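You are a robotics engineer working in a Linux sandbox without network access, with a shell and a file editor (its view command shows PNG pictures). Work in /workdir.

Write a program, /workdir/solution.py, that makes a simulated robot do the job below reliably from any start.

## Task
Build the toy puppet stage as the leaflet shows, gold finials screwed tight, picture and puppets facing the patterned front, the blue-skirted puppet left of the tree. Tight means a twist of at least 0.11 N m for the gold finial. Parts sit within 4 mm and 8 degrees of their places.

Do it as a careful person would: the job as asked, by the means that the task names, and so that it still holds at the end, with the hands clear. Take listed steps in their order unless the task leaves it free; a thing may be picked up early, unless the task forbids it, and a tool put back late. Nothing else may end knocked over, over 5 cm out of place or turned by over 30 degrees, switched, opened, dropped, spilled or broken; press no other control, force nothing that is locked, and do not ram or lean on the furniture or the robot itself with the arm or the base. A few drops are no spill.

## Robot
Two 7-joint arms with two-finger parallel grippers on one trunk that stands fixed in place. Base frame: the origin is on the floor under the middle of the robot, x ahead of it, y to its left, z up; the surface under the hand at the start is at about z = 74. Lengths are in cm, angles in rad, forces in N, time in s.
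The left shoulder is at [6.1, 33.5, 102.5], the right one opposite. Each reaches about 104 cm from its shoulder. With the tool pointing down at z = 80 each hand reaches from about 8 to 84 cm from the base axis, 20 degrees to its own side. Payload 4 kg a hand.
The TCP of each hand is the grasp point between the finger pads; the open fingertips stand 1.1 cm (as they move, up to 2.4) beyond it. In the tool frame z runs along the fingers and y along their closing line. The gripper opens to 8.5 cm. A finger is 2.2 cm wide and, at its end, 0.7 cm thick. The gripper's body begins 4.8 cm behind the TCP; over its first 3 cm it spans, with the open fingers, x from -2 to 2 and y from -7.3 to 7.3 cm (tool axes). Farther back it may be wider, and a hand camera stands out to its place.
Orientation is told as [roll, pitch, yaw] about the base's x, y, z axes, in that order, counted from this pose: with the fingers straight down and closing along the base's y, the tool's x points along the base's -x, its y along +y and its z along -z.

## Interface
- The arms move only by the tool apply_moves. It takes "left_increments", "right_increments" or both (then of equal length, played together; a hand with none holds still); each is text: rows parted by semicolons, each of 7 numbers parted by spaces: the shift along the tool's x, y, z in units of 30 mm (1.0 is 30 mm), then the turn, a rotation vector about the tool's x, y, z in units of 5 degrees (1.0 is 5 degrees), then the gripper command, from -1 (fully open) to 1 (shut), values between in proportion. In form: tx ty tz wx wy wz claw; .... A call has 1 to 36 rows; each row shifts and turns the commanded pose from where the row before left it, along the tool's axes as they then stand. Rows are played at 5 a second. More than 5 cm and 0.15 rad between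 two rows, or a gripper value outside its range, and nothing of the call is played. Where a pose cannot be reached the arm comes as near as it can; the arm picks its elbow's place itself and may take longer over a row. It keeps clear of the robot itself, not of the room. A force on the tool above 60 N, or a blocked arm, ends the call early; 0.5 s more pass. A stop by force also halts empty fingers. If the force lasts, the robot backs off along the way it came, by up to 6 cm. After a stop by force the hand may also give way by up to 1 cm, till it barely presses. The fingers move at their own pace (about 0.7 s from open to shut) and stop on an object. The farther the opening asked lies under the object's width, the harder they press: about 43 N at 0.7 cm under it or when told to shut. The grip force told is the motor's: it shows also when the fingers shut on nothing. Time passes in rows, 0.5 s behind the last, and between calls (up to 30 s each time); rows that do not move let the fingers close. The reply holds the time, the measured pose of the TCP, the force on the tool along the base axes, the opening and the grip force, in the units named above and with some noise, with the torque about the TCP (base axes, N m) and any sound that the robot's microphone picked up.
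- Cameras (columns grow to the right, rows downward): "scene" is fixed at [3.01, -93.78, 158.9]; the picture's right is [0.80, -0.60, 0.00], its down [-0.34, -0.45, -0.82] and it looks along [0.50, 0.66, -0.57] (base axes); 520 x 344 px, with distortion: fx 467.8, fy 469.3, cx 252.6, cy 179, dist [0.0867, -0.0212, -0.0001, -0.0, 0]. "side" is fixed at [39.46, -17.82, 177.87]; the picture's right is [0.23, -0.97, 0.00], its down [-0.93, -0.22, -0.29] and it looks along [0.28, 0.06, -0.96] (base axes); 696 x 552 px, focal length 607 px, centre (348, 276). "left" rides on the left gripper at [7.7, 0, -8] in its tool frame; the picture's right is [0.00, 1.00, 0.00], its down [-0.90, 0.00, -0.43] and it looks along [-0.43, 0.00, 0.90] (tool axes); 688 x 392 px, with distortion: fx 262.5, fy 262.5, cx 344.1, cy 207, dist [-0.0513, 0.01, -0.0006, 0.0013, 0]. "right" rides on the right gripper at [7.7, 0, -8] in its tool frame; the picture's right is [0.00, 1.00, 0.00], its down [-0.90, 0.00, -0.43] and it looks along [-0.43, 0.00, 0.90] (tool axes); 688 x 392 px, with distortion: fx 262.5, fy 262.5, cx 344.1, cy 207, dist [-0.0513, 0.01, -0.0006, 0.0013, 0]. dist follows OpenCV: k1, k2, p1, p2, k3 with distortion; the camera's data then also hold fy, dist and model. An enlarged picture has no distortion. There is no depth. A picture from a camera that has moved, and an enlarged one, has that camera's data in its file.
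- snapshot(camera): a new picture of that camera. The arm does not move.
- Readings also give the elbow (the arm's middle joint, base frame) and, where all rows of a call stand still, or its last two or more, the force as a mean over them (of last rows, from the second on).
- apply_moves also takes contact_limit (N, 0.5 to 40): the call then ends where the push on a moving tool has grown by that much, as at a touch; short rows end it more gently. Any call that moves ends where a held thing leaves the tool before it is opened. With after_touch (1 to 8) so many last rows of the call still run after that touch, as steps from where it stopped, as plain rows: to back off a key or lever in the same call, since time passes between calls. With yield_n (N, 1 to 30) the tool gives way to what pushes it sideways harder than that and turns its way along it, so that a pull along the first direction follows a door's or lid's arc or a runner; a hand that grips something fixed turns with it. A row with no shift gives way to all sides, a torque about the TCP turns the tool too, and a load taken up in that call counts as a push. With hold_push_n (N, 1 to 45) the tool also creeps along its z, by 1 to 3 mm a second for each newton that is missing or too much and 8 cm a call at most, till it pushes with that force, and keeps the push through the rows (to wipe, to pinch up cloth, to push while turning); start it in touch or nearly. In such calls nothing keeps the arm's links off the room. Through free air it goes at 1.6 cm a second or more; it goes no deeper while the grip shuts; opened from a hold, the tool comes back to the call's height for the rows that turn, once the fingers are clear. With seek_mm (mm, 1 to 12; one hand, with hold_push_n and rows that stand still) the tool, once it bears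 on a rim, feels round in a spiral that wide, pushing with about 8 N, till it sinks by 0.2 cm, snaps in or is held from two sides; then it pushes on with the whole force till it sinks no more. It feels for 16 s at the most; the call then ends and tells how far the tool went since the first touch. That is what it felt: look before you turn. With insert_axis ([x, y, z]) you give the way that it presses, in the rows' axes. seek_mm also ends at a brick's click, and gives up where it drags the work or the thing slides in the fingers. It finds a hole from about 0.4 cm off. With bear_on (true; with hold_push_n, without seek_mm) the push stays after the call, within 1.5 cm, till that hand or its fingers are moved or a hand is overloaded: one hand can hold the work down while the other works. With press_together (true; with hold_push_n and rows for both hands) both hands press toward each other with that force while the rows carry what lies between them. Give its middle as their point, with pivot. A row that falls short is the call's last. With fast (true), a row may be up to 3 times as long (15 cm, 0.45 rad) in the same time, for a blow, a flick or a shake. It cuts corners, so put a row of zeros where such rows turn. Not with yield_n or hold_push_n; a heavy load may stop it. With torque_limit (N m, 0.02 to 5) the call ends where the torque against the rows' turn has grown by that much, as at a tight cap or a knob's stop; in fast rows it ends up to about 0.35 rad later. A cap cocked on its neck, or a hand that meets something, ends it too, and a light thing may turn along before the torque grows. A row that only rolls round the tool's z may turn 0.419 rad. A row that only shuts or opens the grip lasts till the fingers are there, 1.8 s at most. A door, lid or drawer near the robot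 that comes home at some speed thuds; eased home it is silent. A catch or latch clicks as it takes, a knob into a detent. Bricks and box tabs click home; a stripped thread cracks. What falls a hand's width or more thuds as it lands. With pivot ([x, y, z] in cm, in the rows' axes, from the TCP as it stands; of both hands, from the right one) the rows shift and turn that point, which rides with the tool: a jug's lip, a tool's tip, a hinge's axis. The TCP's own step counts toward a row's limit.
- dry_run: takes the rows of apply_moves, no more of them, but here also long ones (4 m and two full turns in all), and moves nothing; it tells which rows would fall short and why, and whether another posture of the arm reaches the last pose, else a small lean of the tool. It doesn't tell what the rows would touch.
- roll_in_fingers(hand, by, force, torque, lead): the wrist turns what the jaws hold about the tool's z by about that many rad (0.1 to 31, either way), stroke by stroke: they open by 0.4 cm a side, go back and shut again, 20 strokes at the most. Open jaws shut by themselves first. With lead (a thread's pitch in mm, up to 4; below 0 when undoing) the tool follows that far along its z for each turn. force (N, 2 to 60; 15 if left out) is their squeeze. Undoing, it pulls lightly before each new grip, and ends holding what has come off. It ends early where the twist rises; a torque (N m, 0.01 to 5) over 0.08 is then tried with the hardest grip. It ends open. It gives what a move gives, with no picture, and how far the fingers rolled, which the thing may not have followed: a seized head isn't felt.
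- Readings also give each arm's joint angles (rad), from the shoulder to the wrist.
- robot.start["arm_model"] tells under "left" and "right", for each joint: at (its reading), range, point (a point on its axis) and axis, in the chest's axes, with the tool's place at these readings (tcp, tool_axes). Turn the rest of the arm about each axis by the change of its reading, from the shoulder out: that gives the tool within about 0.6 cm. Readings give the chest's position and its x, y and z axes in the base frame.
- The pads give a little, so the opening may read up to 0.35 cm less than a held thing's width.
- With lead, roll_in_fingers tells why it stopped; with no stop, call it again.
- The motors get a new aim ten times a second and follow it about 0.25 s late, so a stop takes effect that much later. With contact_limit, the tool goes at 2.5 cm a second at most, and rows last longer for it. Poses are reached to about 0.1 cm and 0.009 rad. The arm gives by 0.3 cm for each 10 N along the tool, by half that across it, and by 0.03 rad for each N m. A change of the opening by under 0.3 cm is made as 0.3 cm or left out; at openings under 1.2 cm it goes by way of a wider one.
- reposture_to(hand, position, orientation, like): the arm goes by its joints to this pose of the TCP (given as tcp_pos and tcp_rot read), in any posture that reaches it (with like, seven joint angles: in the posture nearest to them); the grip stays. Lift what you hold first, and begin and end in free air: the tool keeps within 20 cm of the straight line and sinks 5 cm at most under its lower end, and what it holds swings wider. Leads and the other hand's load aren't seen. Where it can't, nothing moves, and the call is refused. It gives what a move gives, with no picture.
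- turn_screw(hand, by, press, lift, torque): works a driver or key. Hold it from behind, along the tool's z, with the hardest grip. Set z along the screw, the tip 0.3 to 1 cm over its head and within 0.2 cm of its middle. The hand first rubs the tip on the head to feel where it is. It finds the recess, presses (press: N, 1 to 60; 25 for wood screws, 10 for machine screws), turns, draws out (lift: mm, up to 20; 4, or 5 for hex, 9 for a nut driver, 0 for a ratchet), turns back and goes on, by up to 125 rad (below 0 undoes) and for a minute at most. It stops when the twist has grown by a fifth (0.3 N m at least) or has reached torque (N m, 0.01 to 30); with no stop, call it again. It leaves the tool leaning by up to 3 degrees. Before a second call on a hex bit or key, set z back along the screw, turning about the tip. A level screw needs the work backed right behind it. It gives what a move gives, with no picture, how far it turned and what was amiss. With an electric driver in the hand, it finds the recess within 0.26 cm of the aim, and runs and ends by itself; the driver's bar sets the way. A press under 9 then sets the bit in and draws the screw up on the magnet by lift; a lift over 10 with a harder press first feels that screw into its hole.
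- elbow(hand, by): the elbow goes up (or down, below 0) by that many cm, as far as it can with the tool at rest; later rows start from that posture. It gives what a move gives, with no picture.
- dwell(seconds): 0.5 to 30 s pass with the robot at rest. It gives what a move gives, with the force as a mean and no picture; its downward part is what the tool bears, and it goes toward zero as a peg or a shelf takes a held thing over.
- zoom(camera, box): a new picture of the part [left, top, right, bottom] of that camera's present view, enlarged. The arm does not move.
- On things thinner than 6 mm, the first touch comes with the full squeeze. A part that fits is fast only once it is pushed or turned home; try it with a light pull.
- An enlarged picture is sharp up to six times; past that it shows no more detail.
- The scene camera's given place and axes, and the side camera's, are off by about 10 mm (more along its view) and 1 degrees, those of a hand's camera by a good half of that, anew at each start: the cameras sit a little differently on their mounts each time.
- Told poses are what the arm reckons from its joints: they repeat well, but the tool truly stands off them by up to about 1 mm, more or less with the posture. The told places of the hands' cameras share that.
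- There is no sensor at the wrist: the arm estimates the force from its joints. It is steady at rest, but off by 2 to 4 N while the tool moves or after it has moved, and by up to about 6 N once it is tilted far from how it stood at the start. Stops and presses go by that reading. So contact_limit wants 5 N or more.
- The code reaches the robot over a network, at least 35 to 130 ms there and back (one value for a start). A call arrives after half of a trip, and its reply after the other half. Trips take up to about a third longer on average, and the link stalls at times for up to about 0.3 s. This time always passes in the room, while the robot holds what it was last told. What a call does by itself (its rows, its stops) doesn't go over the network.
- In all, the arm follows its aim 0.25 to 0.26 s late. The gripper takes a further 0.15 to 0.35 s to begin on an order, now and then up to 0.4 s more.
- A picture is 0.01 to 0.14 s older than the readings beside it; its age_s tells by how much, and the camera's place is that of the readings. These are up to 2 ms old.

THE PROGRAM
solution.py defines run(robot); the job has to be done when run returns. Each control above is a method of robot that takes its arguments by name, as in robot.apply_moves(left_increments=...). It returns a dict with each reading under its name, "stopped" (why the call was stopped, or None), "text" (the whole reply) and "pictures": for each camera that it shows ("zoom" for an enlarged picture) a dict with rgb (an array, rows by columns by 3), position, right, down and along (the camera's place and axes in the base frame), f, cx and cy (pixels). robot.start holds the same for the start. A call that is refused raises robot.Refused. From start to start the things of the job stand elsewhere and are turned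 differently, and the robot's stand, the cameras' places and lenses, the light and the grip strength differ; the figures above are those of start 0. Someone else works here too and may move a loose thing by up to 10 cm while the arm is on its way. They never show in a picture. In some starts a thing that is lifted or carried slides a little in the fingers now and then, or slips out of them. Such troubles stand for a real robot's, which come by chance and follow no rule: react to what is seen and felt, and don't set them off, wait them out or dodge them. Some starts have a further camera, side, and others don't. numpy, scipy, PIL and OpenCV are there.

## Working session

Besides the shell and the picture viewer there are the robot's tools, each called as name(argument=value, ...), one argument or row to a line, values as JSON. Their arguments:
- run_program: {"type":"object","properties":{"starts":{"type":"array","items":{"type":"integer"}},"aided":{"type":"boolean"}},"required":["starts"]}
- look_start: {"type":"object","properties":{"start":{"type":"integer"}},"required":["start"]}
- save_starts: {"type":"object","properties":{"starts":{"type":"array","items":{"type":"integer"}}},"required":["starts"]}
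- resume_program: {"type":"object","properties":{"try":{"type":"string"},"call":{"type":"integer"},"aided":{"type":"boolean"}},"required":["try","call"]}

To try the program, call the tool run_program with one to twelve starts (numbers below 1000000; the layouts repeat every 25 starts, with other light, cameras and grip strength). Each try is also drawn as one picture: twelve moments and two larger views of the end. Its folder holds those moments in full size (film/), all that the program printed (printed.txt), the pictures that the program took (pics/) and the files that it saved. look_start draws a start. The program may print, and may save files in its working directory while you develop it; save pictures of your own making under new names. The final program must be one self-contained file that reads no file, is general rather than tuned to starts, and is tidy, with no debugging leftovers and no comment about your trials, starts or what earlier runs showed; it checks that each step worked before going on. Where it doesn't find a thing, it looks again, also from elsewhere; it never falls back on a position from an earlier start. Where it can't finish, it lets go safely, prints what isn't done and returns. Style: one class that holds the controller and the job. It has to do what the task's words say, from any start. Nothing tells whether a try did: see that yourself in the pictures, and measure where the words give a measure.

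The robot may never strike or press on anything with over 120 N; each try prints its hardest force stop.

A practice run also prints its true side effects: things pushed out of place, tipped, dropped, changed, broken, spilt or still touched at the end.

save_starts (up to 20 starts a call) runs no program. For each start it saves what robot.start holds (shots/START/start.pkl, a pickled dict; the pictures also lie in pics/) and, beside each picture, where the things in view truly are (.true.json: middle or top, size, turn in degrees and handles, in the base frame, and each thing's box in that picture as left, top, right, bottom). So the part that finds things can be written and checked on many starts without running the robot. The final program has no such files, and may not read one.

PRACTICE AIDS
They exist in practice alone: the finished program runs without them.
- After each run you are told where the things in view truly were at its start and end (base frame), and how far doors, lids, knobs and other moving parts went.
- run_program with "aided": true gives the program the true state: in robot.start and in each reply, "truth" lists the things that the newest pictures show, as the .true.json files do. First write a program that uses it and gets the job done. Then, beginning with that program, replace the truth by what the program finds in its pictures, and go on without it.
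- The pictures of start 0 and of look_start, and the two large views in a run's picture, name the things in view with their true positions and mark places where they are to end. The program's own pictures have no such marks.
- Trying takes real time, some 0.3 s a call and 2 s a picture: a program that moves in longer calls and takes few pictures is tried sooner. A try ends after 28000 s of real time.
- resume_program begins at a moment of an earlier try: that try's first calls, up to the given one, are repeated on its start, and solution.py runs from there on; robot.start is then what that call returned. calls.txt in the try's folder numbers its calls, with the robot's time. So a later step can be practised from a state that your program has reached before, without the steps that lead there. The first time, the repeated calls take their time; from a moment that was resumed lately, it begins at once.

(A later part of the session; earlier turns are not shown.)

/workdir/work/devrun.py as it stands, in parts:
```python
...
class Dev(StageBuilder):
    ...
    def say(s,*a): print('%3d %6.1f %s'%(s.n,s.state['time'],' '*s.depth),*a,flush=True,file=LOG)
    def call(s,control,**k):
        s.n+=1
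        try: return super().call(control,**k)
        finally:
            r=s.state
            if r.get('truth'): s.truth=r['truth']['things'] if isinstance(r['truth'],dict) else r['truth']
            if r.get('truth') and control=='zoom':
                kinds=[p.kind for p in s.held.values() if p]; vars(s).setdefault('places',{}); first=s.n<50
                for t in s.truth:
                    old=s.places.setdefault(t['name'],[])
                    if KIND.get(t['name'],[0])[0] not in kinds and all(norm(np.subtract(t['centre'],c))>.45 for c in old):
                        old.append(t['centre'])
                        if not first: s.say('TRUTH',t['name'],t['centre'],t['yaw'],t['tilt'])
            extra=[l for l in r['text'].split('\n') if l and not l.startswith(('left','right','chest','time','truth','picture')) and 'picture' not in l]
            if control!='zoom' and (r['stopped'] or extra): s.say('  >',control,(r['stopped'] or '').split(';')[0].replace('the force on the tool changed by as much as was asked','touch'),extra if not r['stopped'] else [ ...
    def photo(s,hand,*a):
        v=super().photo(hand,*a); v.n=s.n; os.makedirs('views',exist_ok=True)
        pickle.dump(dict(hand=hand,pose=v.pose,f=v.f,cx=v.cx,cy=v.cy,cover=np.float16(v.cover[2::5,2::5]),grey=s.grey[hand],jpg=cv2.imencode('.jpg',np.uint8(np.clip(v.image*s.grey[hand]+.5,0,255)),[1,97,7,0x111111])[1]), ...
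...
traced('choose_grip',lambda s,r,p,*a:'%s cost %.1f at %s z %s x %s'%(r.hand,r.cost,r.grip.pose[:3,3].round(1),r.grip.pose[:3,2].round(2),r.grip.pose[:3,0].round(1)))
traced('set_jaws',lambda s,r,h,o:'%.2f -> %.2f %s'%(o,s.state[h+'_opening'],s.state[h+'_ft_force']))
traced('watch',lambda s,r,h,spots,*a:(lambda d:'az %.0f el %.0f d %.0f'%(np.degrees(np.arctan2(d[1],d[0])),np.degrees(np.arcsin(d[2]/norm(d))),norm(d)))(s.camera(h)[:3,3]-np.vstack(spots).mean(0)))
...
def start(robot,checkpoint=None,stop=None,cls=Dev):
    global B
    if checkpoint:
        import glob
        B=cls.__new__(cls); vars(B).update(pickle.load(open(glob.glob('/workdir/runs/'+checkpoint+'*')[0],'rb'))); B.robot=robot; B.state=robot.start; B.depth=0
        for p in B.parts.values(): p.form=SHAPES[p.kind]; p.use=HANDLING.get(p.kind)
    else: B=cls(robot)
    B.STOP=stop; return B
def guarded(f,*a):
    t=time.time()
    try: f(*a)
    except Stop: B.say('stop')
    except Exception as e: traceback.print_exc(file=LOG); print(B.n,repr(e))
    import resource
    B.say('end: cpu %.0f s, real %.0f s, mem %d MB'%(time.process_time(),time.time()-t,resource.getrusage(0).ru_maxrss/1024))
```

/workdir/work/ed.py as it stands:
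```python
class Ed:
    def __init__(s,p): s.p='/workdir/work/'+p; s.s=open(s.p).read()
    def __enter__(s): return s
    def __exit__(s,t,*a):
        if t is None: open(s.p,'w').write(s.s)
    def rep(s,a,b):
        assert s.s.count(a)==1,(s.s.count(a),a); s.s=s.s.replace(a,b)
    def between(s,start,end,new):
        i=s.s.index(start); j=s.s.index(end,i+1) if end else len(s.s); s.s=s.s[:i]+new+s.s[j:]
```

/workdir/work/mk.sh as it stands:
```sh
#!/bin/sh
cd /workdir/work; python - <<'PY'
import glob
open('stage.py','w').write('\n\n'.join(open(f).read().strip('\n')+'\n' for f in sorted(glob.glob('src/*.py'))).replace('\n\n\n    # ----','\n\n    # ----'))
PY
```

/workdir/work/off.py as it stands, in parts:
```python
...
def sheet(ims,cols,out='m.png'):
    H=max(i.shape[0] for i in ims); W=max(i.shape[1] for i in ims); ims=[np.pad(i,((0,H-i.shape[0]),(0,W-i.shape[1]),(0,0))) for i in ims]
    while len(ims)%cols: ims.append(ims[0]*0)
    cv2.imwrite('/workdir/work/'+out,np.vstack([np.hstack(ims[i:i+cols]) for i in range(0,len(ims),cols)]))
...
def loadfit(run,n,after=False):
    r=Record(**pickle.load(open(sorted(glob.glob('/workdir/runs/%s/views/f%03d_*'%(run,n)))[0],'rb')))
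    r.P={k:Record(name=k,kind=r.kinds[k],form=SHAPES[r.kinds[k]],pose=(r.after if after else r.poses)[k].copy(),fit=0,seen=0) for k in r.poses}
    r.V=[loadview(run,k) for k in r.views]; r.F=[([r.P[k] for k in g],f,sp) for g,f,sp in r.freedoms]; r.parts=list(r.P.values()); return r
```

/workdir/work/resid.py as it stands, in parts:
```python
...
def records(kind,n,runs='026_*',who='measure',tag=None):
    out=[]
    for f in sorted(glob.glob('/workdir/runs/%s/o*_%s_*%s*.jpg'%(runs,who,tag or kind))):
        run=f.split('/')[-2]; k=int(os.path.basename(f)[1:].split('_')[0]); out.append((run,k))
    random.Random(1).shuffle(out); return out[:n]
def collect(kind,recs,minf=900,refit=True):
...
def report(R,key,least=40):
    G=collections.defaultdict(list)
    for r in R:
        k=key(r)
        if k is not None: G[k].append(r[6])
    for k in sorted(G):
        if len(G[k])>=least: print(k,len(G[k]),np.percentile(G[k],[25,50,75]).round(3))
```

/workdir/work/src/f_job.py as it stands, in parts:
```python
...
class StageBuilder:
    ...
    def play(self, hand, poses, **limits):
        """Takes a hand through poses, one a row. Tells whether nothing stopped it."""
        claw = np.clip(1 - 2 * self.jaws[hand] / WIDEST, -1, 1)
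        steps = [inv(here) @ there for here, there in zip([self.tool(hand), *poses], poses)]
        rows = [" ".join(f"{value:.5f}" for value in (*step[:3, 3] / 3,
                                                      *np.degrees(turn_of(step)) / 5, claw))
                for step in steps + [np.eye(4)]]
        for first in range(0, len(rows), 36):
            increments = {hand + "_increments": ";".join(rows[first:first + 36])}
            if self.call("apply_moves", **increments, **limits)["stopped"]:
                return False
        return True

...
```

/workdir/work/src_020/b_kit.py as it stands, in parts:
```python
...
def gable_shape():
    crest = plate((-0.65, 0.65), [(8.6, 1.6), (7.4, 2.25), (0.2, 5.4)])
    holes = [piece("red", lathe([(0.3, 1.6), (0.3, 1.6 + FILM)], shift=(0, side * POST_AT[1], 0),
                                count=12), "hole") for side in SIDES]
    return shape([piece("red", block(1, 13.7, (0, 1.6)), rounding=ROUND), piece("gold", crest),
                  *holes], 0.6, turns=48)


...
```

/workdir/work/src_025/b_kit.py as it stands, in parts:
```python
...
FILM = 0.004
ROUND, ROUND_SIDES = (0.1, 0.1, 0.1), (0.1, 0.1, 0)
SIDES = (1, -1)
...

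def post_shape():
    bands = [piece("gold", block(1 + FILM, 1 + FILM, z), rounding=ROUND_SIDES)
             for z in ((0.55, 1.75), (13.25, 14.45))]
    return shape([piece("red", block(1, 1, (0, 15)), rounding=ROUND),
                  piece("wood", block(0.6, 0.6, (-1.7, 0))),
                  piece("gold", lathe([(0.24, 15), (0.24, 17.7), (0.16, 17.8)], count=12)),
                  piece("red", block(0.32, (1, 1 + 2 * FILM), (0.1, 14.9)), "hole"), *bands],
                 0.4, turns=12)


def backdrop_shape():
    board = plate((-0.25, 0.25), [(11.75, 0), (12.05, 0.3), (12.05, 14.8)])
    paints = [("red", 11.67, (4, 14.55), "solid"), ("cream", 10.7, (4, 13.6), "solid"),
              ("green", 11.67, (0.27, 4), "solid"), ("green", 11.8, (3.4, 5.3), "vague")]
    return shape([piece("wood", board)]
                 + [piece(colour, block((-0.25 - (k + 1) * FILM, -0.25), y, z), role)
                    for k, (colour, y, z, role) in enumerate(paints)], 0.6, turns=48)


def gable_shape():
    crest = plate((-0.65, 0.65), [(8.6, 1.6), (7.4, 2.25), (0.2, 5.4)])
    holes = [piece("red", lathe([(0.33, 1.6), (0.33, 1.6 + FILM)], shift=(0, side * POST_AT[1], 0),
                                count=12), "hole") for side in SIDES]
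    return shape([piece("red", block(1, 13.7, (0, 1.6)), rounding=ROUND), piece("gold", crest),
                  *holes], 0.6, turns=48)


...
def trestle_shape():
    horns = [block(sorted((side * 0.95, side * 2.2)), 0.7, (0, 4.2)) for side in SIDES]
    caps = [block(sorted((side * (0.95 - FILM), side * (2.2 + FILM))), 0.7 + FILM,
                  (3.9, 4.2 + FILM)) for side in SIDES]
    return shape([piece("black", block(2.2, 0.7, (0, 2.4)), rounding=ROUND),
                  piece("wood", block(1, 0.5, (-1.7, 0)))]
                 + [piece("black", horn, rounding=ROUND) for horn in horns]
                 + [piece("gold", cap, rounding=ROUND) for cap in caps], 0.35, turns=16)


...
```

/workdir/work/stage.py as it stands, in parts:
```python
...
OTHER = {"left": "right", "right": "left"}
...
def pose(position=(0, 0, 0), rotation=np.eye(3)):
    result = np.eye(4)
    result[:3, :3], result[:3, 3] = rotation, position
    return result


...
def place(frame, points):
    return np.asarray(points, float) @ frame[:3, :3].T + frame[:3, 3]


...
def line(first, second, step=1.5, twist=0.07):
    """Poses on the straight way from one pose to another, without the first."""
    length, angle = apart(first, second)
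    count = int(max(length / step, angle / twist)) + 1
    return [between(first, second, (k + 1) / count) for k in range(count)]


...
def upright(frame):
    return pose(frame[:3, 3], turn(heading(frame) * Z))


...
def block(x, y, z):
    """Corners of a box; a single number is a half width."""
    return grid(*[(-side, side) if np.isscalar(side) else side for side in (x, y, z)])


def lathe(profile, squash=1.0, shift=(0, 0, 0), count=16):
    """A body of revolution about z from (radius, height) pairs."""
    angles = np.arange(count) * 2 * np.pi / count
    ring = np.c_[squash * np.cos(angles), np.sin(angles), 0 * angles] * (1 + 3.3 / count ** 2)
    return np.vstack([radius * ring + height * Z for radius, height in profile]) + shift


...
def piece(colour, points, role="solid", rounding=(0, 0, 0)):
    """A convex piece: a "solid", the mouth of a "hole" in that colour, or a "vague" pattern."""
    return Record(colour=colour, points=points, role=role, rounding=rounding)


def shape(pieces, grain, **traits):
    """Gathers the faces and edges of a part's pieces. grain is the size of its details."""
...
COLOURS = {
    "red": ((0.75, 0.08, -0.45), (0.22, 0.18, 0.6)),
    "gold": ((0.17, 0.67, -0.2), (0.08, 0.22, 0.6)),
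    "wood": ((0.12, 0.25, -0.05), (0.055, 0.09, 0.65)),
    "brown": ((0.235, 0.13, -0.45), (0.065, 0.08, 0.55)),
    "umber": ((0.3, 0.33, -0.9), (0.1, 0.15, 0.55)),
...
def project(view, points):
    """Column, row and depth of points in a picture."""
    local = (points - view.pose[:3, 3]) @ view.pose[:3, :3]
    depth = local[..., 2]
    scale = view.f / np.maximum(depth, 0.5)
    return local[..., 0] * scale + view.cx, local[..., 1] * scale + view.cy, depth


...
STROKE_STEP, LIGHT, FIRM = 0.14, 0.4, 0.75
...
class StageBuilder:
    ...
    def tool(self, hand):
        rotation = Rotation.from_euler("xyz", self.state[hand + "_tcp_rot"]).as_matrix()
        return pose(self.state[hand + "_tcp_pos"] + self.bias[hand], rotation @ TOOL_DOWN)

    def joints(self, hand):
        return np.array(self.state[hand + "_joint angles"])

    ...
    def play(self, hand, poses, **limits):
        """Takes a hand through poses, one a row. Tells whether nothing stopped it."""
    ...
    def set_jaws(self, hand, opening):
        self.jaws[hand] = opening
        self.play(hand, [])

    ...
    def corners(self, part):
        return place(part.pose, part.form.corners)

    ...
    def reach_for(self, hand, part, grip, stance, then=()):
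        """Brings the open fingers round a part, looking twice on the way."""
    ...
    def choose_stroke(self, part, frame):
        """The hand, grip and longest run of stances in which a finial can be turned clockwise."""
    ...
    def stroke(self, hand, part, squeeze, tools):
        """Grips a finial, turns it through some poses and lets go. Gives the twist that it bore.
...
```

```bash
cd /workdir/work; python - <<'E'
from ed import Ed
with Ed('src/b_kit.py') as e:
    e.rep("((0.55, 1.75), (13.25, 14.45))","((0.65, 1.85), (13.15, 14.35))")
    e.rep("(3.9, 4.2 + FILM)","(3.75, 4.2 + FILM)")
    e.rep("lathe([(0.33, 1.6), (0.33, 1.6 + FILM)]","lathe([(0.27, 1.6), (0.27, 1.6 + FILM)]")
E
sh mk.sh; cat > t2.py <<'E'
from resid import *
ims=[]
for run,k in records('post',60,tag='backdrop')+records('post',10,tag='gable'):
    r=loadfit(run,k,True)
    for p in r.parts:
        if p.kind!='post': continue
        for v in r.V:
            top=place(p.pose,(0,0,15)); c,w,d=project(v,top); s=v.f/d
            if s>38 and 2.2*s<c<688-2.2*s and 2.5*s<w<392-2.5*s and len(ims)<40:
                e=place(inv(p.pose),v.pose[:3,3])-(0,0,15); key=(round(np.degrees(np.arctan2(e[1],e[0]))/25),round(e[2]/norm(e)*5))
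                if key in [i[0] for i in ims] or e[1]<-5: continue
                up=np.array(project(v,top+Z)[:2])-(c,w); ang=np.degrees(np.arctan2(up[0],-up[1]))
                M=cv2.getRotationMatrix2D((float(c),float(w)),ang,70/s); M[:,2]+=(170-c,230-w)
                im=cv2.warpAffine(v.rgb[...,::-1],M,(340,440),flags=cv2.INTER_CUBIC); cv2.putText(im,'%s %d %s'%(run[-1],k,key),(3,14),0,.5,(255,255,255)); ims.append((key,im))
sheet([i[1] for i in ims[:8]],4)
E
python t2.py
```

```text
(no output)
```

View /workdir/work/m.png

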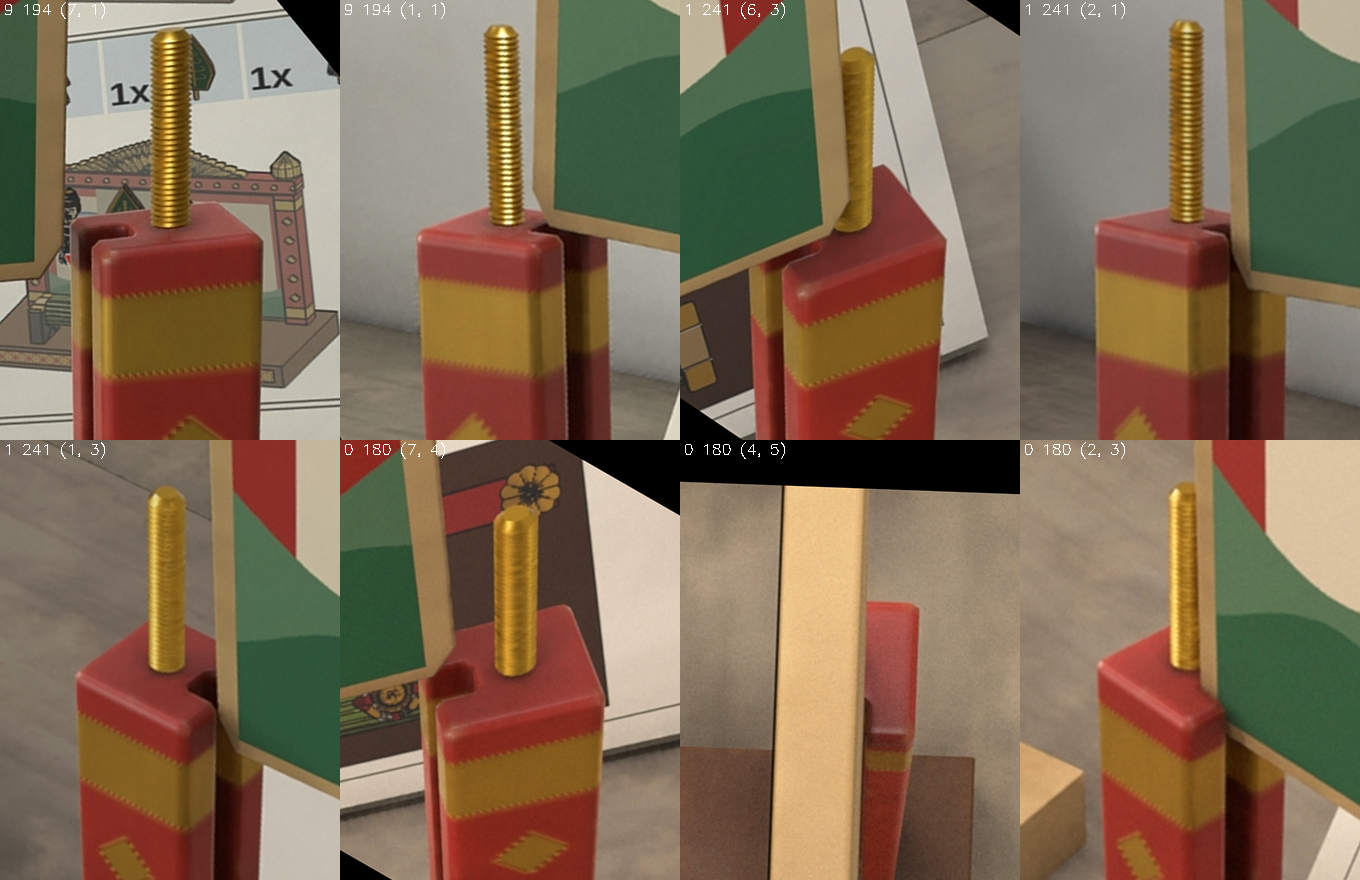

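```bash
cd /workdir/work; python - <<'E'
from ed import Ed
with Ed('src/b_kit.py') as e:
    e.between("def post_shape():","def backdrop_shape():",'''def post_shape():
    bands = [piece("gold", block(1 + FILM, 1 + FILM, z), rounding=ROUND_SIDES)
             for z in ((0.65, 1.85), (13.15, 14.35))]
    stud = piece("gold", lathe([(0.24, 15), (0.24, 17.66), (0.13, 17.8)], count=12))
    return shape([piece("red", block(1, 1, (0, 15)), rounding=ROUND),
                  piece("wood", block(0.6, 0.6, (-1.7, 0))), stud, *bands], 0.4, turns=12)


''')
    e.rep("(0.1, 0.1, 0.1), (0.1, 0.1, 0)","(0.13, 0.13, 0.13), (0.13, 0.13, 0)")
E
sh mk.sh; grep -n "def backdrop_shape" src/b_kit.py; cat > t.py <<'E'
from resid import *
R=np.vstack([collect('post',records('post',20,tag=t)) for t in('post','gable','backdrop')])
C=list(COLOURS)
def key(r):
    x,y,z,nx,ny,nz=r[:6]; c=C[int(r[7])]
    if abs(nz)>.5: return ('z',c,round(z*5)/5,int(np.sign(nz)),'stud' if max(abs(x),abs(y))<.3 else '')
    return ('side',c,int(z//6*6),0,'%.1f'%max(abs(x),abs(y)))
report(R,key)
def key(r):
    x,y,z,nx,ny,nz=r[:6]; c=C[int(r[7])]; n=np.array([nx*np.sign(x),ny*np.sign(y),nz]); a=np.abs(n).argmax()
    return ('xyz'[a]+('+' if n[a]>0 else '-'),c,'%.1f'%(abs(x),abs(y),z)[a] )
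for kind in('gable','trestle'):
    print(kind); R=collect(kind,records(kind,40),minf=600); report(R,key,400)
E
python t.py
```

```text
40:def backdrop_shape():
('side', 'gold', 0, 0, '1.0') 763 [-0.013  0.     0.01 ]
('side', 'gold', 12, 0, '0.2') 5724 [-0.038 -0.01   0.019]
('side', 'gold', 12, 0, '1.0') 2627 [-0.032 -0.021  0.006]
('side', 'red', 0, 0, '1.0') 2491 [-0.014 -0.009  0.004]
('side', 'red', 6, 0, '1.0') 6124 [-0.01  -0.001  0.01 ]
('side', 'red', 12, 0, '1.0') 4338 [-0.034 -0.014  0.009]
('side', 'wood', -6, 0, '0.6') 517 [-0.001  0.009  0.014]
('z', 'gold', 0.6, -1, '') 239 [-0.043 -0.028 -0.014]
('z', 'gold', 13.2, -1, '') 1118 [-0.007  0.007  0.02 ]
('z', 'gold', 14.4, 1, '') 52 [-0.103 -0.086 -0.063]
('z', 'gold', 15.0, -1, 'stud') 1111 [-0.074 -0.059 -0.036]
('z', 'gold', 17.6, 1, 'stud') 212 [-0.011  0.015  0.04 ]
('z', 'gold', 17.8, 1, 'stud') 668 [0.001 0.024 0.042]
('z', 'red', 0.0, -1, '') 583 [0.017 0.026 0.035]
('z', 'red', 15.0, 1, '') 2443 [-0.022 -0.008  0.006]
('z', 'wood', -1.8, -1, '') 163 [-0.039 -0.025 -0.01 ]
('z', 'wood', -1.6, -1, '') 67 [-0.038 -0.031 -0.016]
gable
('x+', 'red', '1.0') 1063 [-0.005  0.     0.002]
('y+', 'gold', '8.6') 461 [0.032 0.063 0.108]
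('y+', 'red', '13.7') 2687 [-0.012 -0.005  0.001]
('z+', 'red', '1.6') 9218 [-0.005  0.003  0.008]
('z-', 'gold', '1.6') 3882 [-0.041 -0.023 -0.007]
('z-', 'red', '0.0') 12309 [0.001 0.005 0.009]
('z-', 'red', '1.6') 1347 [0.044 0.078 0.14 ]
trestle
('x+', 'black', '2.2') 6999 [-0.024 -0.007  0.003]
('x+', 'gold', '2.2') 511 [-0.032 -0.015  0.001]
('x+', 'wood', '1.0') 1850 [-0.048  0.012  0.02 ]
('y+', 'black', '0.7') 533 [-0.015 -0.002  0.01 ]
('z+', 'gold', '4.2') 987 [-0.082 -0.041 -0.013]
('z-', 'black', '0.0') 2071 [-0.074 -0.01   0.006]
('z-', 'gold', '3.8') 1341 [-0.013  0.005  0.029]
('z-', 'wood', '-1.7') 1555 [-0.112 -0.019  0.003]
```

```bash
cd /workdir/work; python - <<'E'
from ed import Ed
with Ed('src/b_kit.py') as e:
    e.rep("lathe([(0.27, 1.6), (0.27, 1.6 + FILM)]","lathe([(0.3, 1.6), (0.3, 1.6 + FILM)]")
E
sh mk.sh; ls ../runs/026_start6/c*; cat > ../solution.py <<'E'
import sys; sys.path.insert(0,'/workdir/work')
from devrun import *
def run(robot):
    b=start(robot,checkpoint='026_start6/c459')
    def job():
        part=b.parts['left finial']; low=pose(-part.use.short*Z)
        hand,grip,stances=b.choose_stroke(part,upright(part.pose)@low)
        b.reach_for(hand,part,grip,low@stances[0],part.pose@low@stances@grip.pose)
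        tools=list(upright(part.pose)@low@stances@grip.pose); creep=line(*tools[-2:],twist=0.025)
        def tell(tag):
            b.photo(hand,b.corners(part))
            T=[t for t in b.truth if t['name']=='gold finial' and t['centre'][1]>-10]; P=[t for t in b.truth if 'post' in t['name'] and t['centre'][1]>-10 and t['centre'][1]<5]
            b.say('FINIAL',tag,[(t['centre'],t['yaw'],t['foot_top_z'][0]) for t in T],[(t['centre'],t['yaw']) for t in P])
        tell('start')
        for k in range(26):
            tw=b.stroke(hand,part,LIGHT,tools[1:-1]+creep); b.play(hand,tools[-2::-1]); tell('light %d %.3f'%(k,tw))
        for k in range(6):
            tw=b.stroke(hand,part,FIRM,line(*tools[:2],twist=0.018)[:-2]); b.play(hand,tools[:1]); tell('firm %d %.3f'%(k,tw))
    guarded(job)
E
```

```text
../runs/026_start6/c042_install_right_post.pkl
../runs/026_start6/c085_install_left_post.pkl
../runs/026_start6/c130_install_backdrop.pkl
../runs/026_start6/c230_install_gable.pkl
../runs/026_start6/c308_install_right_finial.pkl
../runs/026_start6/c349_screw_right_finial.pkl
../runs/026_start6/c419_install_left_finial.pkl
../runs/026_start6/c459_screw_left_finial.pkl
../runs/026_start6/c531_install_right_trestle.pkl
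../runs/026_start6/c570_install_left_trestle.pkl
../runs/026_start6/c694_recover_left_trestle.pkl
../runs/026_start6/c696_install_left_trestle.pkl
../runs/026_start6/c812_recover_left_trestle.pkl
../runs/026_start6/c814_install_left_trestle.pkl
../runs/026_start6/calls.txt
```

resume_program(
  try="026_start6",
  call=459,
  aided=true,
)

```text
start 6: the program ran to its end; ended at 913 s after 104 calls; force stops 0; side effects: none; picture: runs/027_start6/film.png
truly, at the start (base frame, cm): stage floor middle [67.5, -11.0, 75.2], turned -99.0 degrees; grooved stage post middle [75.1, 16.8, 84.2], turned -124.0 degrees; black trestle middle [66.9, 22.5, 77.4], turned -124.0 degrees; grooved stage post middle [69.5, 8.6, 84.2], turned 56.0 degrees; black trestle middle [61.2, 14.2, 77.4], turned -124.0 degrees; painted backdrop middle [70.6, -47.9, 81.8], turned -92.0 degrees; carved gable middle [56.6, -6.8, 76.7], turned -101.0 degrees; green banana trunk middle [48.7, -32.3, 75.4], turned -107.0 degrees; blue-skirted little puppet middle [59.7, -55.5, 79.7], turned -92.0 degrees; leaf-shaped tree middle [60.2, -38.5, 80.0], turned -92.0 degrees; red-faced little puppet middle [59.9, -47.0, 79.7], turned -92.0 degrees; gold finial middle [56.6, 31.2, 75.5], turned -85.0 degrees; gold finial middle [55.2, 23.2, 75.5], turned -67.0 degrees; figure holder middle [64.7, -47.7, 75.1], turned -92.0 degrees; post holder middle [67.8, 15.8, 75.1], turned -124.0 degrees; stage leaflet middle [89.8, -17.6, 87.3], turned -98.0 degrees
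truly, at the end (base frame, cm): stage floor middle [67.7, -11.4, 75.2], turned -100.0 degrees; grooved stage post middle [74.1, 0.1, 84.5], turned -104.0 degrees; black trestle middle [66.9, 22.5, 77.4], turned -124.0 degrees; grooved stage post middle [69.6, -24.4, 84.5], turned 76.0 degrees; black trestle middle [61.2, 14.2, 77.4], turned -124.0 degrees; painted backdrop middle [71.8, -12.2, 83.8], turned -100.0 degrees; carved gable middle [71.9, -12.1, 94.1], turned -100.0 degrees; green banana trunk middle [48.7, -32.3, 75.4], turned -107.0 degrees; blue-skirted little puppet middle [59.7, -55.5, 79.7], turned -92.0 degrees; leaf-shaped tree middle [60.2, -38.5, 80.0], turned -92.0 degrees; red-faced little puppet middle [59.9, -47.0, 79.7], turned -92.0 degrees; gold finial middle [74.1, 0.2, 94.5], turned -36.0 degrees; gold finial middle [69.6, -24.5, 94.4], turned -66.0 degrees; post holder middle [67.8, 15.8, 75.1], turned -124.0 degrees; stage leaflet middle [89.8, -17.6, 87.3], turned -98.0 degrees; figure holder middle [64.7, -47.7, 75.1], turned -92.0 degrees
563 Refused('row 1 steps farther than a row can; nothing moved')
```

```bash
cd /workdir/work; grep -h "FINIAL\|Error\|Refused" ../runs/027_start6/log.txt | cut -c1-170; tail -12 ../runs/027_start6/log.txt | cut -c1-170
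```

```text
469  700.7  FINIAL start [([73.8, 0.6, 94.9], -7.0, 93.5)] [([73.8, 0.6, 84.5], -99.0)]
474  711.9  FINIAL light 0 0.117 [([73.7, 0.6, 94.9], -127.0, 93.4)] [([73.7, 0.6, 84.5], -103.0)]
479  723.6  FINIAL light 1 0.017 [([73.7, 0.6, 94.9], 113.0, 93.4)] [([73.7, 0.6, 84.5], -103.0)]
484  734.9  FINIAL light 2 0.122 [([73.7, 0.6, 94.8], -7.0, 93.4)] [([73.7, 0.6, 84.5], -103.0)]
489  746.2  FINIAL light 3 0.035 [([73.7, 0.6, 94.8], -126.0, 93.4)] [([73.7, 0.6, 84.5], -102.0)]
494  758.0  FINIAL light 4 -0.042 [([73.7, 0.6, 94.8], 115.0, 93.3)] [([73.7, 0.6, 84.5], -103.0)]
499  769.4  FINIAL light 5 0.009 [([73.7, 0.6, 94.8], -5.0, 93.3)] [([73.7, 0.6, 84.5], -103.0)]
504  780.6  FINIAL light 6 0.104 [([73.7, 0.6, 94.7], -121.0, 93.3)] [([73.7, 0.6, 84.5], -100.0)]
509  792.0  FINIAL light 7 0.111 [([73.7, 0.6, 94.7], 120.0, 93.3)] [([73.7, 0.6, 84.5], -101.0)]
514  803.4  FINIAL light 8 -0.024 [([73.7, 0.6, 94.7], 1.0, 93.2)] [([73.7, 0.6, 84.5], -103.0)]
519  814.9  FINIAL light 9 0.060 [([73.7, 0.6, 94.7], -119.0, 93.2)] [([73.7, 0.6, 84.5], -103.0)]
524  826.3  FINIAL light 10 0.022 [([73.7, 0.6, 94.6], 121.0, 93.2)] [([73.7, 0.6, 84.5], -103.0)]
529  837.7  FINIAL light 11 0.020 [([73.7, 0.6, 94.6], 1.0, 93.2)] [([73.7, 0.6, 84.5], -103.0)]
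534  848.9  FINIAL light 12 0.009 [([73.7, 0.6, 94.6], -119.0, 93.1)] [([73.7, 0.6, 84.5], -103.0)]
539  860.4  FINIAL light 13 0.031 [([73.7, 0.6, 94.6], 122.0, 93.1)] [([73.7, 0.6, 84.5], -103.0)]
544  871.9  FINIAL light 14 0.030 [([73.7, 0.6, 94.5], 2.0, 93.1)] [([73.7, 0.6, 84.5], -103.0)]
549  883.5  FINIAL light 15 0.032 [([73.7, 0.6, 94.5], -118.0, 93.0)] [([73.7, 0.6, 84.5], -103.0)]
554  895.0  FINIAL light 16 -0.002 [([73.7, 0.6, 94.5], 123.0, 93.0)] [([73.7, 0.6, 84.5], -102.0)]
559  906.6  FINIAL light 17 0.091 [([73.7, 0.6, 94.5], 4.0, 93.0)] [([73.7, 0.6, 84.5], -103.0)]
Refused: row 1 steps farther than a row can; nothing moved
    try: return super().call(control,**k)
                ~~~~~~~~~~~~^^^^^^^^^^^^^
  File "/workdir/work/stage.py", line 1023, in call
    self.state = reply = {**self.state, **getattr(self.robot, control)(**arguments)}
                                          ~~~~~~~~~~~~~~~~~~~~~~~~~~~~^^^^^^^^^^^^^
           ~~~~~~~~~~~~^^
Refused: row 1 steps farther than a row can; nothing moved
563  913.0  end: cpu 3 s, real 401 s, mem 120 MB
```

```bash
cd /workdir/work; awk '$1>=556 && $1<=564' ../runs/027_start6/log.txt | cut -c1-200; grep -h "left the tool" ../runs/02[1-6]*/log.txt | cut -c1-140 | head -20; grep -c "left the tool" ../runs/02[1-6]*/log.txt
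```

```text
557  902.8   set_jaws left 3.50 -> 3.51 [0.1, 0.6, 1.5]
557  902.8  stroke left left finial 0.091 force [0.1, 0.6, 1.5] torque [0.13, 0.11, 0.11]
559  906.6  FINIAL light 17 0.091 [([73.7, 0.6, 94.5], 4.0, 93.0)] [([73.7, 0.6, 84.5], -103.0)]
560  908.2   set_jaws left 2.10 -> 2.52 [0.2, -1.3, 1.6]
561  911.7     > apply_moves stopped in row 13 (left hand): the held thing left the tool [] ('left', [1.1, 2.8, 2.8])
562  913.0   set_jaws left 3.50 -> 3.48 [-1.0, -0.2, 0.8]
562  913.0  stroke left left finial -0.039 force [-1.0, -0.2, 0.8] torque [0.19, -0.1, 0.21]
563  913.0  end: cpu 3 s, real 401 s, mem 120 MB
367  804.1    > apply_moves stopped in row 6 (right hand): the held thing left the tool [] ('right', [0.1, 0.1, -1.4])
608  750.4       > apply_moves stopped in row 1 (right hand): the held thing left the tool [] ('right', [-0.4, -0.2, -1.8])
../runs/022_start3/log.txt:0
../runs/023_start3/log.txt:1
../runs/024_start3/log.txt:0
../runs/025_start3/log.txt:0
../runs/026_start0/log.txt:0
../runs/026_start1/log.txt:0
../runs/026_start2/log.txt:0
../runs/026_start4/log.txt:1
../runs/026_start5/log.txt:0
../runs/026_start6/log.txt:0
../runs/026_start8/log.txt:0
../runs/026_start9/log.txt:0
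```

```bash
cd /workdir/work; for r in ../runs/026_start{0,1,2,4,5,6,8,9}; do echo $r $(grep -h "TRUTH gold finial \[\(69\|7\).*94\.[3-9]" $r/log.txt | awk '{print $6 $7 $8, $9}' | tr '\n' ' '); done; cat > ../solution.py <<'E'
import sys; sys.path.insert(0,'/workdir/work')
from devrun import *
def run(robot):
    b=start(robot,checkpoint='026_start6/c459')
    def job():
        part=b.parts['left finial']; low=pose(-part.use.short*Z)
        hand,grip,stances=b.choose_stroke(part,upright(part.pose)@low)
        b.reach_for(hand,part,grip,low@stances[0],part.pose@low@stances@grip.pose)
        tools=list(upright(part.pose)@low@stances@grip.pose); data=[]
        def tell(tag,h=hand):
            b.photo(h,b.corners(part))
            T=[t for t in b.truth if t['name']=='gold finial' and t['centre'][1]>-10]
            b.say('FINIAL',tag,[(t['centre'],t['yaw'],t['foot_top_z'][0]) for t in T]); return T[0] if T else None
        def read(tag,k,j):
            s=b.state; data.append((tag,k,j,b.tool(hand),np.array(s[hand+'_ft_force']),np.array(s[hand+'_torque']),s[hand+'_opening'],b.joints(hand),part.pose)); pickle.dump(data,open('data.pkl','wb'))
        tell('start'); tell('start',OTHER[hand]); total=0
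        for k in range(20):
            fine=k in(1,2,3,4,16,17,18,19)
            if k==1 or k==16:
                for j in range(1,len(tools)): b.play(hand,line(tools[j-1],tools[j],twist=.05)); read('open',k,j)
                b.play(hand,tools[-2::-1])
            b.set_jaws(hand,2.5-(FIRM if fine and k not in(1,2) else LIGHT)); read('shut',k,0)
            if fine:
                for j in range(1,len(tools)):
                    b.play(hand,line(tools[j-1],tools[j],twist=.05)); read('held',k,j)
                    if k>=18:
                        T=tell('step %d %d'%(k,j))
                        if norm(np.subtract(T['centre'][:2],(73.7,.6)))>.35 or j>=10:
                            b.set_jaws(hand,3.5); read('opened',k,j); tell('end'); tell('end',OTHER[hand]); b.photo(OTHER[hand]); return
            else: b.play(hand,tools[1:]); read('held',k,15)
            b.set_jaws(hand,3.5); read('opened',k,15); b.play(hand,tools[-2::-1])
            if fine or k==15: tell('stroke %d'%k)
    guarded(job)
E
```

```text
../runs/026_start0 [69.7,-24.2,94.9] -41.0 [69.6,-24.1,94.4] -83.0
../runs/026_start1 [69.6,-24.2,94.9] 28.0 [69.5,-24.2,94.4] -10.0 [73.7,0.7,94.9] 41.0
../runs/026_start2 [69.6,-24.1,94.9] 24.0
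../runs/026_start4 [69.8,-24.1,94.9] 159.0 [74.0,0.5,94.9] -89.0 [69.7,-24.2,94.4] 123.0
../runs/026_start5 [69.7,-24.1,94.9] -137.0 [73.7,0.6,94.9] 16.0 [69.7,-24.1,94.4] -178.0 [73.8,0.7,94.4] -22.0
../runs/026_start6 [69.7,-24.1,94.9] -26.0 [73.8,0.6,94.9] -7.0 [69.6,-24.1,94.4] -65.0
../runs/026_start8 [69.7,-24.1,94.9] -90.0 [69.5,-24.1,94.4] -133.0
../runs/026_start9 [69.6,-24.1,94.9] -92.0 [69.6,-24.2,94.4] -130.0
```

resume_program(
  try="026_start6",
  call=459,
  aided=true,
)

```text
start 6: the program ran to its end; ended at 789 s after 68 calls; force stops 0; side effects: none; picture: runs/028_start6/film.png
truly, at the start (base frame, cm): stage floor middle [67.5, -11.0, 75.2], turned -99.0 degrees; grooved stage post middle [75.1, 16.8, 84.2], turned -124.0 degrees; black trestle middle [66.9, 22.5, 77.4], turned -124.0 degrees; grooved stage post middle [69.5, 8.6, 84.2], turned 56.0 degrees; black trestle middle [61.2, 14.2, 77.4], turned -124.0 degrees; painted backdrop middle [70.6, -47.9, 81.8], turned -92.0 degrees; carved gable middle [56.6, -6.8, 76.7], turned -101.0 degrees; green banana trunk middle [48.7, -32.3, 75.4], turned -107.0 degrees; blue-skirted little puppet middle [59.7, -55.5, 79.7], turned -92.0 degrees; leaf-shaped tree middle [60.2, -38.5, 80.0], turned -92.0 degrees; red-faced little puppet middle [59.9, -47.0, 79.7], turned -92.0 degrees; gold finial middle [56.6, 31.2, 75.5], turned -85.0 degrees; gold finial middle [55.2, 23.2, 75.5], turned -67.0 degrees; figure holder middle [64.7, -47.7, 75.1], turned -92.0 degrees; post holder middle [67.8, 15.8, 75.1], turned -124.0 degrees; stage leaflet middle [89.8, -17.6, 87.3], turned -98.0 degrees
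truly, at the end (base frame, cm): stage floor middle [67.5, -11.0, 75.2], turned -99.0 degrees; grooved stage post middle [73.7, 0.6, 84.5], turned -103.0 degrees; black trestle middle [66.9, 22.5, 77.4], turned -124.0 degrees; grooved stage post middle [69.6, -24.0, 84.4], turned 77.0 degrees; black trestle middle [61.2, 14.2, 77.4], turned -124.0 degrees; painted backdrop middle [71.7, -11.7, 83.8], turned -99.0 degrees; carved gable middle [71.7, -11.7, 94.1], turned -99.0 degrees; green banana trunk middle [48.7, -32.3, 75.4], turned -107.0 degrees; blue-skirted little puppet middle [59.7, -55.5, 79.7], turned -92.0 degrees; leaf-shaped tree middle [60.2, -38.5, 80.0], turned -92.0 degrees; red-faced little puppet middle [59.9, -47.0, 79.7], turned -92.0 degrees; gold finial middle [73.7, 0.6, 94.8], turned -7.0 degrees; gold finial middle [69.6, -24.1, 94.4], turned -65.0 degrees; post holder middle [67.8, 15.8, 75.1], turned -124.0 degrees; stage leaflet middle [89.8, -17.6, 87.3], turned -98.0 degrees; figure holder middle [64.7, -47.7, 75.1], turned -92.0 degrees
527 Refused('row 1 steps farther than a row can; nothing moved')
```

```bash
cd /workdir/work; tail -28 ../runs/028_start6/log.txt | cut -c1-150 | grep -v "^  "; cat > t.py <<'E'
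from off import *
D=pickle.load(open('/workdir/runs/028_start6/data.pkl','rb'))
for tag,k,j,T,F,M,o,q,P in D:
    lever=(T[:3,3]-P[:3,3])/100
    print(tag,k,j,'Tz %.2f'%(M+np.cross(lever,F))[2],'toolM',(M@T[:3,:3]).round(2),'F',F,o)
E
python t.py
```

```text
491  737.9  set_jaws left 2.10 -> 2.55 [0.6, 2.0, 1.7]
507  760.4  set_jaws left 3.50 -> 3.55 [-0.4, 1.4, 1.5]
509  764.2  FINIAL stroke 1 [([73.7, 0.6, 94.9], 113.0, 93.4)]
510  765.7  set_jaws left 2.10 -> 2.52 [1.4, -0.7, 0.2]
526  788.5  set_jaws left 3.50 -> 3.51 [0.3, 1.1, 0.3]
Traceback (most recent call last):
Refused: row 1 steps farther than a row can; nothing moved
527  788.5  end: cpu 1 s, real 161 s, mem 121 MB
shut 0 0 Tz 0.31 toolM [ 0.12 -0.22 -0.27] F [ 1.6  0.2 -0.1] 2.55
held 0 15 Tz 0.17 toolM [ 0.1  -0.03 -0.14] F [-0.1  2.1  2.2] 2.55
opened 0 15 Tz 0.16 toolM [ 0.06  0.04 -0.15] F [-0.5  1.1  1.2] 3.51
open 1 1 Tz 0.22 toolM [ 0.14  0.03 -0.16] F [-0.1 -0.7  1.1] 3.51
open 1 2 Tz 0.09 toolM [-0.04 -0.12 -0.13] F [0.3 0.4 0.7] 3.51
open 1 3 Tz 0.04 toolM [ 0.   -0.21 -0.05] F [ 0.5 -0.1  0.6] 3.51
open 1 4 Tz 0.09 toolM [ 0.08 -0.2  -0.06] F [1.1 0.1 0.3] 3.51
open 1 5 Tz 0.19 toolM [-0.01 -0.19 -0.24] F [1.2 0.5 0. ] 3.51
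open 1 6 Tz 0.14 toolM [-0.09 -0.21 -0.23] F [0.3 0.5 1.7] 3.51
open 1 7 Tz 0.14 toolM [ 0.05 -0.22 -0.13] F [ 0.7 -0.4  0.9] 3.51
open 1 8 Tz 0.24 toolM [ 0.22 -0.23 -0.15] F [ 0.1 -0.6  1.4] 3.51
open 1 9 Tz 0.16 toolM [ 0.   -0.29 -0.19] F [1.1 0.1 0.7] 3.51
open 1 10 Tz 0.06 toolM [-0.13 -0.35 -0.16] F [0.7 0.1 1.7] 3.51
open 1 11 Tz 0.01 toolM [-0.07 -0.12 -0.06] F [0.7 0.  1. ] 3.51
open 1 12 Tz 0.19 toolM [ 0.13 -0.15 -0.15] F [-0.4  0.1  0.7] 3.51
open 1 13 Tz 0.10 toolM [-0.07 -0.22 -0.16] F [0.5 0.8 2.8] 3.51
open 1 14 Tz 0.04 toolM [-0.1  -0.05 -0.11] F [0.8 1.3 0.3] 3.51
open 1 15 Tz 0.06 toolM [-0.23  0.04 -0.21] F [1.2 2.  1.8] 3.51
shut 1 0 Tz -0.00 toolM [-0.21 -0.34 -0.13] F [0.6 2.  1.7] 2.55
held 1 1 Tz 0.23 toolM [ 0.12 -0.43 -0.19] F [1.7 0.4 0.3] 2.55
held 1 2 Tz 0.27 toolM [ 0.22 -0.15 -0.19] F [ 0.8 -0.2  3.5] 2.55
held 1 3 Tz 0.11 toolM [ 0.04 -0.14 -0.1 ] F [ 0.1 -0.1  4.4] 2.55
held 1 4 Tz 0.20 toolM [ 0.16 -0.22 -0.15] F [1.1 1.3 3. ] 2.55
held 1 5 Tz 0.19 toolM [ 0.33 -0.27 -0.04] F [2.1 0.3 4.6] 2.55
held 1 6 Tz 0.35 toolM [ 0.42 -0.12 -0.17] F [0.7 0.5 3.8] 2.55
held 1 7 Tz 0.28 toolM [ 0.41 -0.18 -0.1 ] F [0.4 1.4 5.5] 2.55
held 1 8 Tz 0.39 toolM [ 0.37 -0.04 -0.25] F [-0.3  1.3  4.9] 2.55
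held 1 9 Tz 0.07 toolM [ 0.14 -0.08 -0.03] F [0.8 3.5 4. ] 2.55
held 1 10 Tz 0.18 toolM [ 0.3  -0.17 -0.05] F [1.1 1.2 4.7] 2.55
held 1 11 Tz 0.31 toolM [ 0.34 -0.19 -0.16] F [-0.3  0.4  5.8] 2.55
held 1 12 Tz 0.10 toolM [-0.07 -0.18 -0.18] F [1.1 2.3 5. ] 2.55
held 1 13 Tz 0.33 toolM [ 0.26 -0.07 -0.22] F [-2.1  1.1  4.8] 2.55
held 1 14 Tz 0.25 toolM [ 0.06 -0.14 -0.26] F [-0.9  1.5  4.8] 2.55
held 1 15 Tz 0.20 toolM [ 0.04 -0.09 -0.21] F [-0.5  1.7  3.9] 2.55
opened 1 15 Tz 0.26 toolM [ 0.18  0.   -0.19] F [-0.4  1.4  1.5] 3.55
shut 2 0 Tz 0.24 toolM [ 0.24 -0.05 -0.13] F [ 1.4 -0.7  0.2] 2.52
held 2 1 Tz 0.10 toolM [ 0.07 -0.26 -0.08] F [1.9 1.3 3.1] 2.52
held 2 2 Tz 0.22 toolM [ 0.21 -0.09 -0.13] F [1.1 0.2 3. ] 2.52
held 2 3 Tz 0.33 toolM [ 0.18 -0.17 -0.29] F [0.8 1.2 3.6] 2.52
held 2 4 Tz 0.23 toolM [ 0.27 -0.1  -0.12] F [1.6 1.6 3.7] 2.52
held 2 5 Tz 0.22 toolM [ 0.2  -0.31 -0.15] F [1.4 1.1 6.4] 2.52
held 2 6 Tz 0.22 toolM [ 0.32 -0.4  -0.08] F [1.2 0.6 6.2] 2.52
held 2 7 Tz 0.26 toolM [ 0.38 -0.33 -0.08] F [0.2 0.2 7.6] 2.52
held 2 8 Tz 0.24 toolM [ 0.18 -0.21 -0.21] F [1.6 2.4 4.8] 2.52
held 2 9 Tz 0.24 toolM [ 0.18 -0.13 -0.19] F [0.3 2.  5.3] 2.52
held 2 10 Tz 0.24 toolM [ 0.24 -0.03 -0.15] F [-0.3  1.9  5.6] 2.52
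held 2 11 Tz 0.31 toolM [ 0.11 -0.32 -0.31] F [-0.1  1.7  5.5] 2.52
held 2 12 Tz 0.25 toolM [ 0.26 -0.18 -0.15] F [0.4 2.2 4.9] 2.52
held 2 13 Tz 0.01 toolM [-0.1  -0.12 -0.09] F [1.2 2.  4.6] 2.52
held 2 14 Tz 0.32 toolM [ 0.38  0.   -0.13] F [-2.7  2.6  4.4] 2.52
held 2 15 Tz 0.16 toolM [ 0.13 -0.18 -0.11] F [-0.3  3.2  5. ] 2.52
opened 2 15 Tz 0.09 toolM [-0.03 -0.06 -0.12] F [0.3 1.1 0.3] 3.51
```

```bash
cd /workdir/work; python - <<'E'
from ed import Ed
with Ed('src/f_job.py') as e:
    e.rep('''        steps = [inv(here) @ there for here, there in zip([self.tool(hand), *poses], poses)]
''','''        if poses:
            poses = line(self.tool(hand), poses[0], 4.9, 0.145) + poses[1:]
        steps = [inv(here) @ there for here, there in zip([self.tool(hand), *poses], poses)]
''')
E
sh mk.sh; cat > ../solution.py <<'E'
import sys; sys.path.insert(0,'/workdir/work')
from devrun import *
def run(robot):
    b=start(robot,checkpoint='026_start6/c459')
    def job():
        part=b.parts['left finial']; low=pose(-part.use.short*Z)
        hand,grip,stances=b.choose_stroke(part,upright(part.pose)@low)
        b.reach_for(hand,part,grip,low@stances[0],part.pose@low@stances@grip.pose)
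        tools=list(upright(part.pose)@low@stances@grip.pose); data=[]
        def tell(tag,h=hand):
            b.photo(h,b.corners(part))
            T=[t for t in b.truth if t['name']=='gold finial' and t['centre'][1]>-10]
            b.say('FINIAL',tag,[(t['centre'],t['yaw'],t['foot_top_z'][0]) for t in T]); return T[0] if T else None
        def read(tag,k,j):
            s=b.state; data.append((tag,k,j,b.tool(hand),np.array(s[hand+'_ft_force']),np.array(s[hand+'_torque']),s[hand+'_opening'],b.joints(hand),part.pose)); pickle.dump(data,open('data.pkl','wb'))
        tell('start'); tell('start',OTHER[hand])
        for k in range(17):
            b.set_jaws(hand,2.5-LIGHT); b.play(hand,tools[1:]); b.set_jaws(hand,3.5); b.play(hand,tools[-2::-1])
        tell('17')
        fine=[t for a,c in zip(tools,tools[1:]) for t in line(a,c,twist=.05)]
        for j,t in enumerate(fine[:24]): b.play(hand,[t]); read('open',0,j)
        b.play(hand,fine[22::-1]+tools[:1])
        b.set_jaws(hand,2.5-FIRM); read('shut',1,0)
        for j,t in enumerate(fine[:24]): b.play(hand,[t]); read('held',1,j)
        b.set_jaws(hand,3.5); read('opened',1,j); b.play(hand,fine[22::-1]+tools[:1]); tell('1')
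        b.set_jaws(hand,2.5-FIRM); read('shut',2,0)
        for j,t in enumerate(fine):
            b.play(hand,[t]); read('held',2,j)
            if j>=15 and j%2:
                T=tell('step %d'%j)
                if norm(np.subtract(T['centre'][:2],(73.7,.6)))>.35: break
        b.set_jaws(hand,3.5); read('opened',2,j); tell('end'); tell('end',OTHER[hand]); b.photo(OTHER[hand])
    guarded(job)
E
```

```text
(no output)
```

resume_program(
  try="026_start6",
  call=459,
  aided=true,
)

```text
start 6: the program ran to its end; ended at 997 s after 198 calls; force stops 0; side effects: stage finial0 is still touched; picture: runs/029_start6/film.png
truly, at the start (base frame, cm): stage floor middle [67.5, -11.0, 75.2], turned -99.0 degrees; grooved stage post middle [75.1, 16.8, 84.2], turned -124.0 degrees; black trestle middle [66.9, 22.5, 77.4], turned -124.0 degrees; grooved stage post middle [69.5, 8.6, 84.2], turned 56.0 degrees; black trestle middle [61.2, 14.2, 77.4], turned -124.0 degrees; painted backdrop middle [70.6, -47.9, 81.8], turned -92.0 degrees; carved gable middle [56.6, -6.8, 76.7], turned -101.0 degrees; green banana trunk middle [48.7, -32.3, 75.4], turned -107.0 degrees; blue-skirted little puppet middle [59.7, -55.5, 79.7], turned -92.0 degrees; leaf-shaped tree middle [60.2, -38.5, 80.0], turned -92.0 degrees; red-faced little puppet middle [59.9, -47.0, 79.7], turned -92.0 degrees; gold finial middle [56.6, 31.2, 75.5], turned -85.0 degrees; gold finial middle [55.2, 23.2, 75.5], turned -67.0 degrees; figure holder middle [64.7, -47.7, 75.1], turned -92.0 degrees; post holder middle [67.8, 15.8, 75.1], turned -124.0 degrees; stage leaflet middle [89.8, -17.6, 87.3], turned -98.0 degrees
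truly, at the end (base frame, cm): stage floor middle [67.7, -11.1, 75.2], turned -101.0 degrees; grooved stage post middle [74.1, 0.3, 84.5], turned -104.0 degrees; black trestle middle [66.9, 22.5, 77.4], turned -124.0 degrees; grooved stage post middle [69.5, -24.2, 84.5], turned 76.0 degrees; black trestle middle [61.2, 14.2, 77.4], turned -124.0 degrees; painted backdrop middle [71.8, -11.9, 83.8], turned -100.0 degrees; carved gable middle [71.7, -11.9, 94.1], turned -100.0 degrees; green banana trunk middle [48.7, -32.3, 75.4], turned -107.0 degrees; blue-skirted little puppet middle [59.7, -55.5, 79.7], turned -92.0 degrees; leaf-shaped tree middle [60.2, -38.5, 80.0], turned -92.0 degrees; red-faced little puppet middle [59.9, -47.0, 79.7], turned -92.0 degrees; gold finial middle [74.0, 0.4, 94.5], turned -56.0 degrees; gold finial middle [69.4, -24.2, 94.5], turned -66.0 degrees; post holder middle [67.8, 15.8, 75.1], turned -124.0 degrees; stage leaflet middle [89.8, -17.6, 87.3], turned -98.0 degrees; figure holder middle [64.7, -47.7, 75.1], turned -92.0 degrees
```

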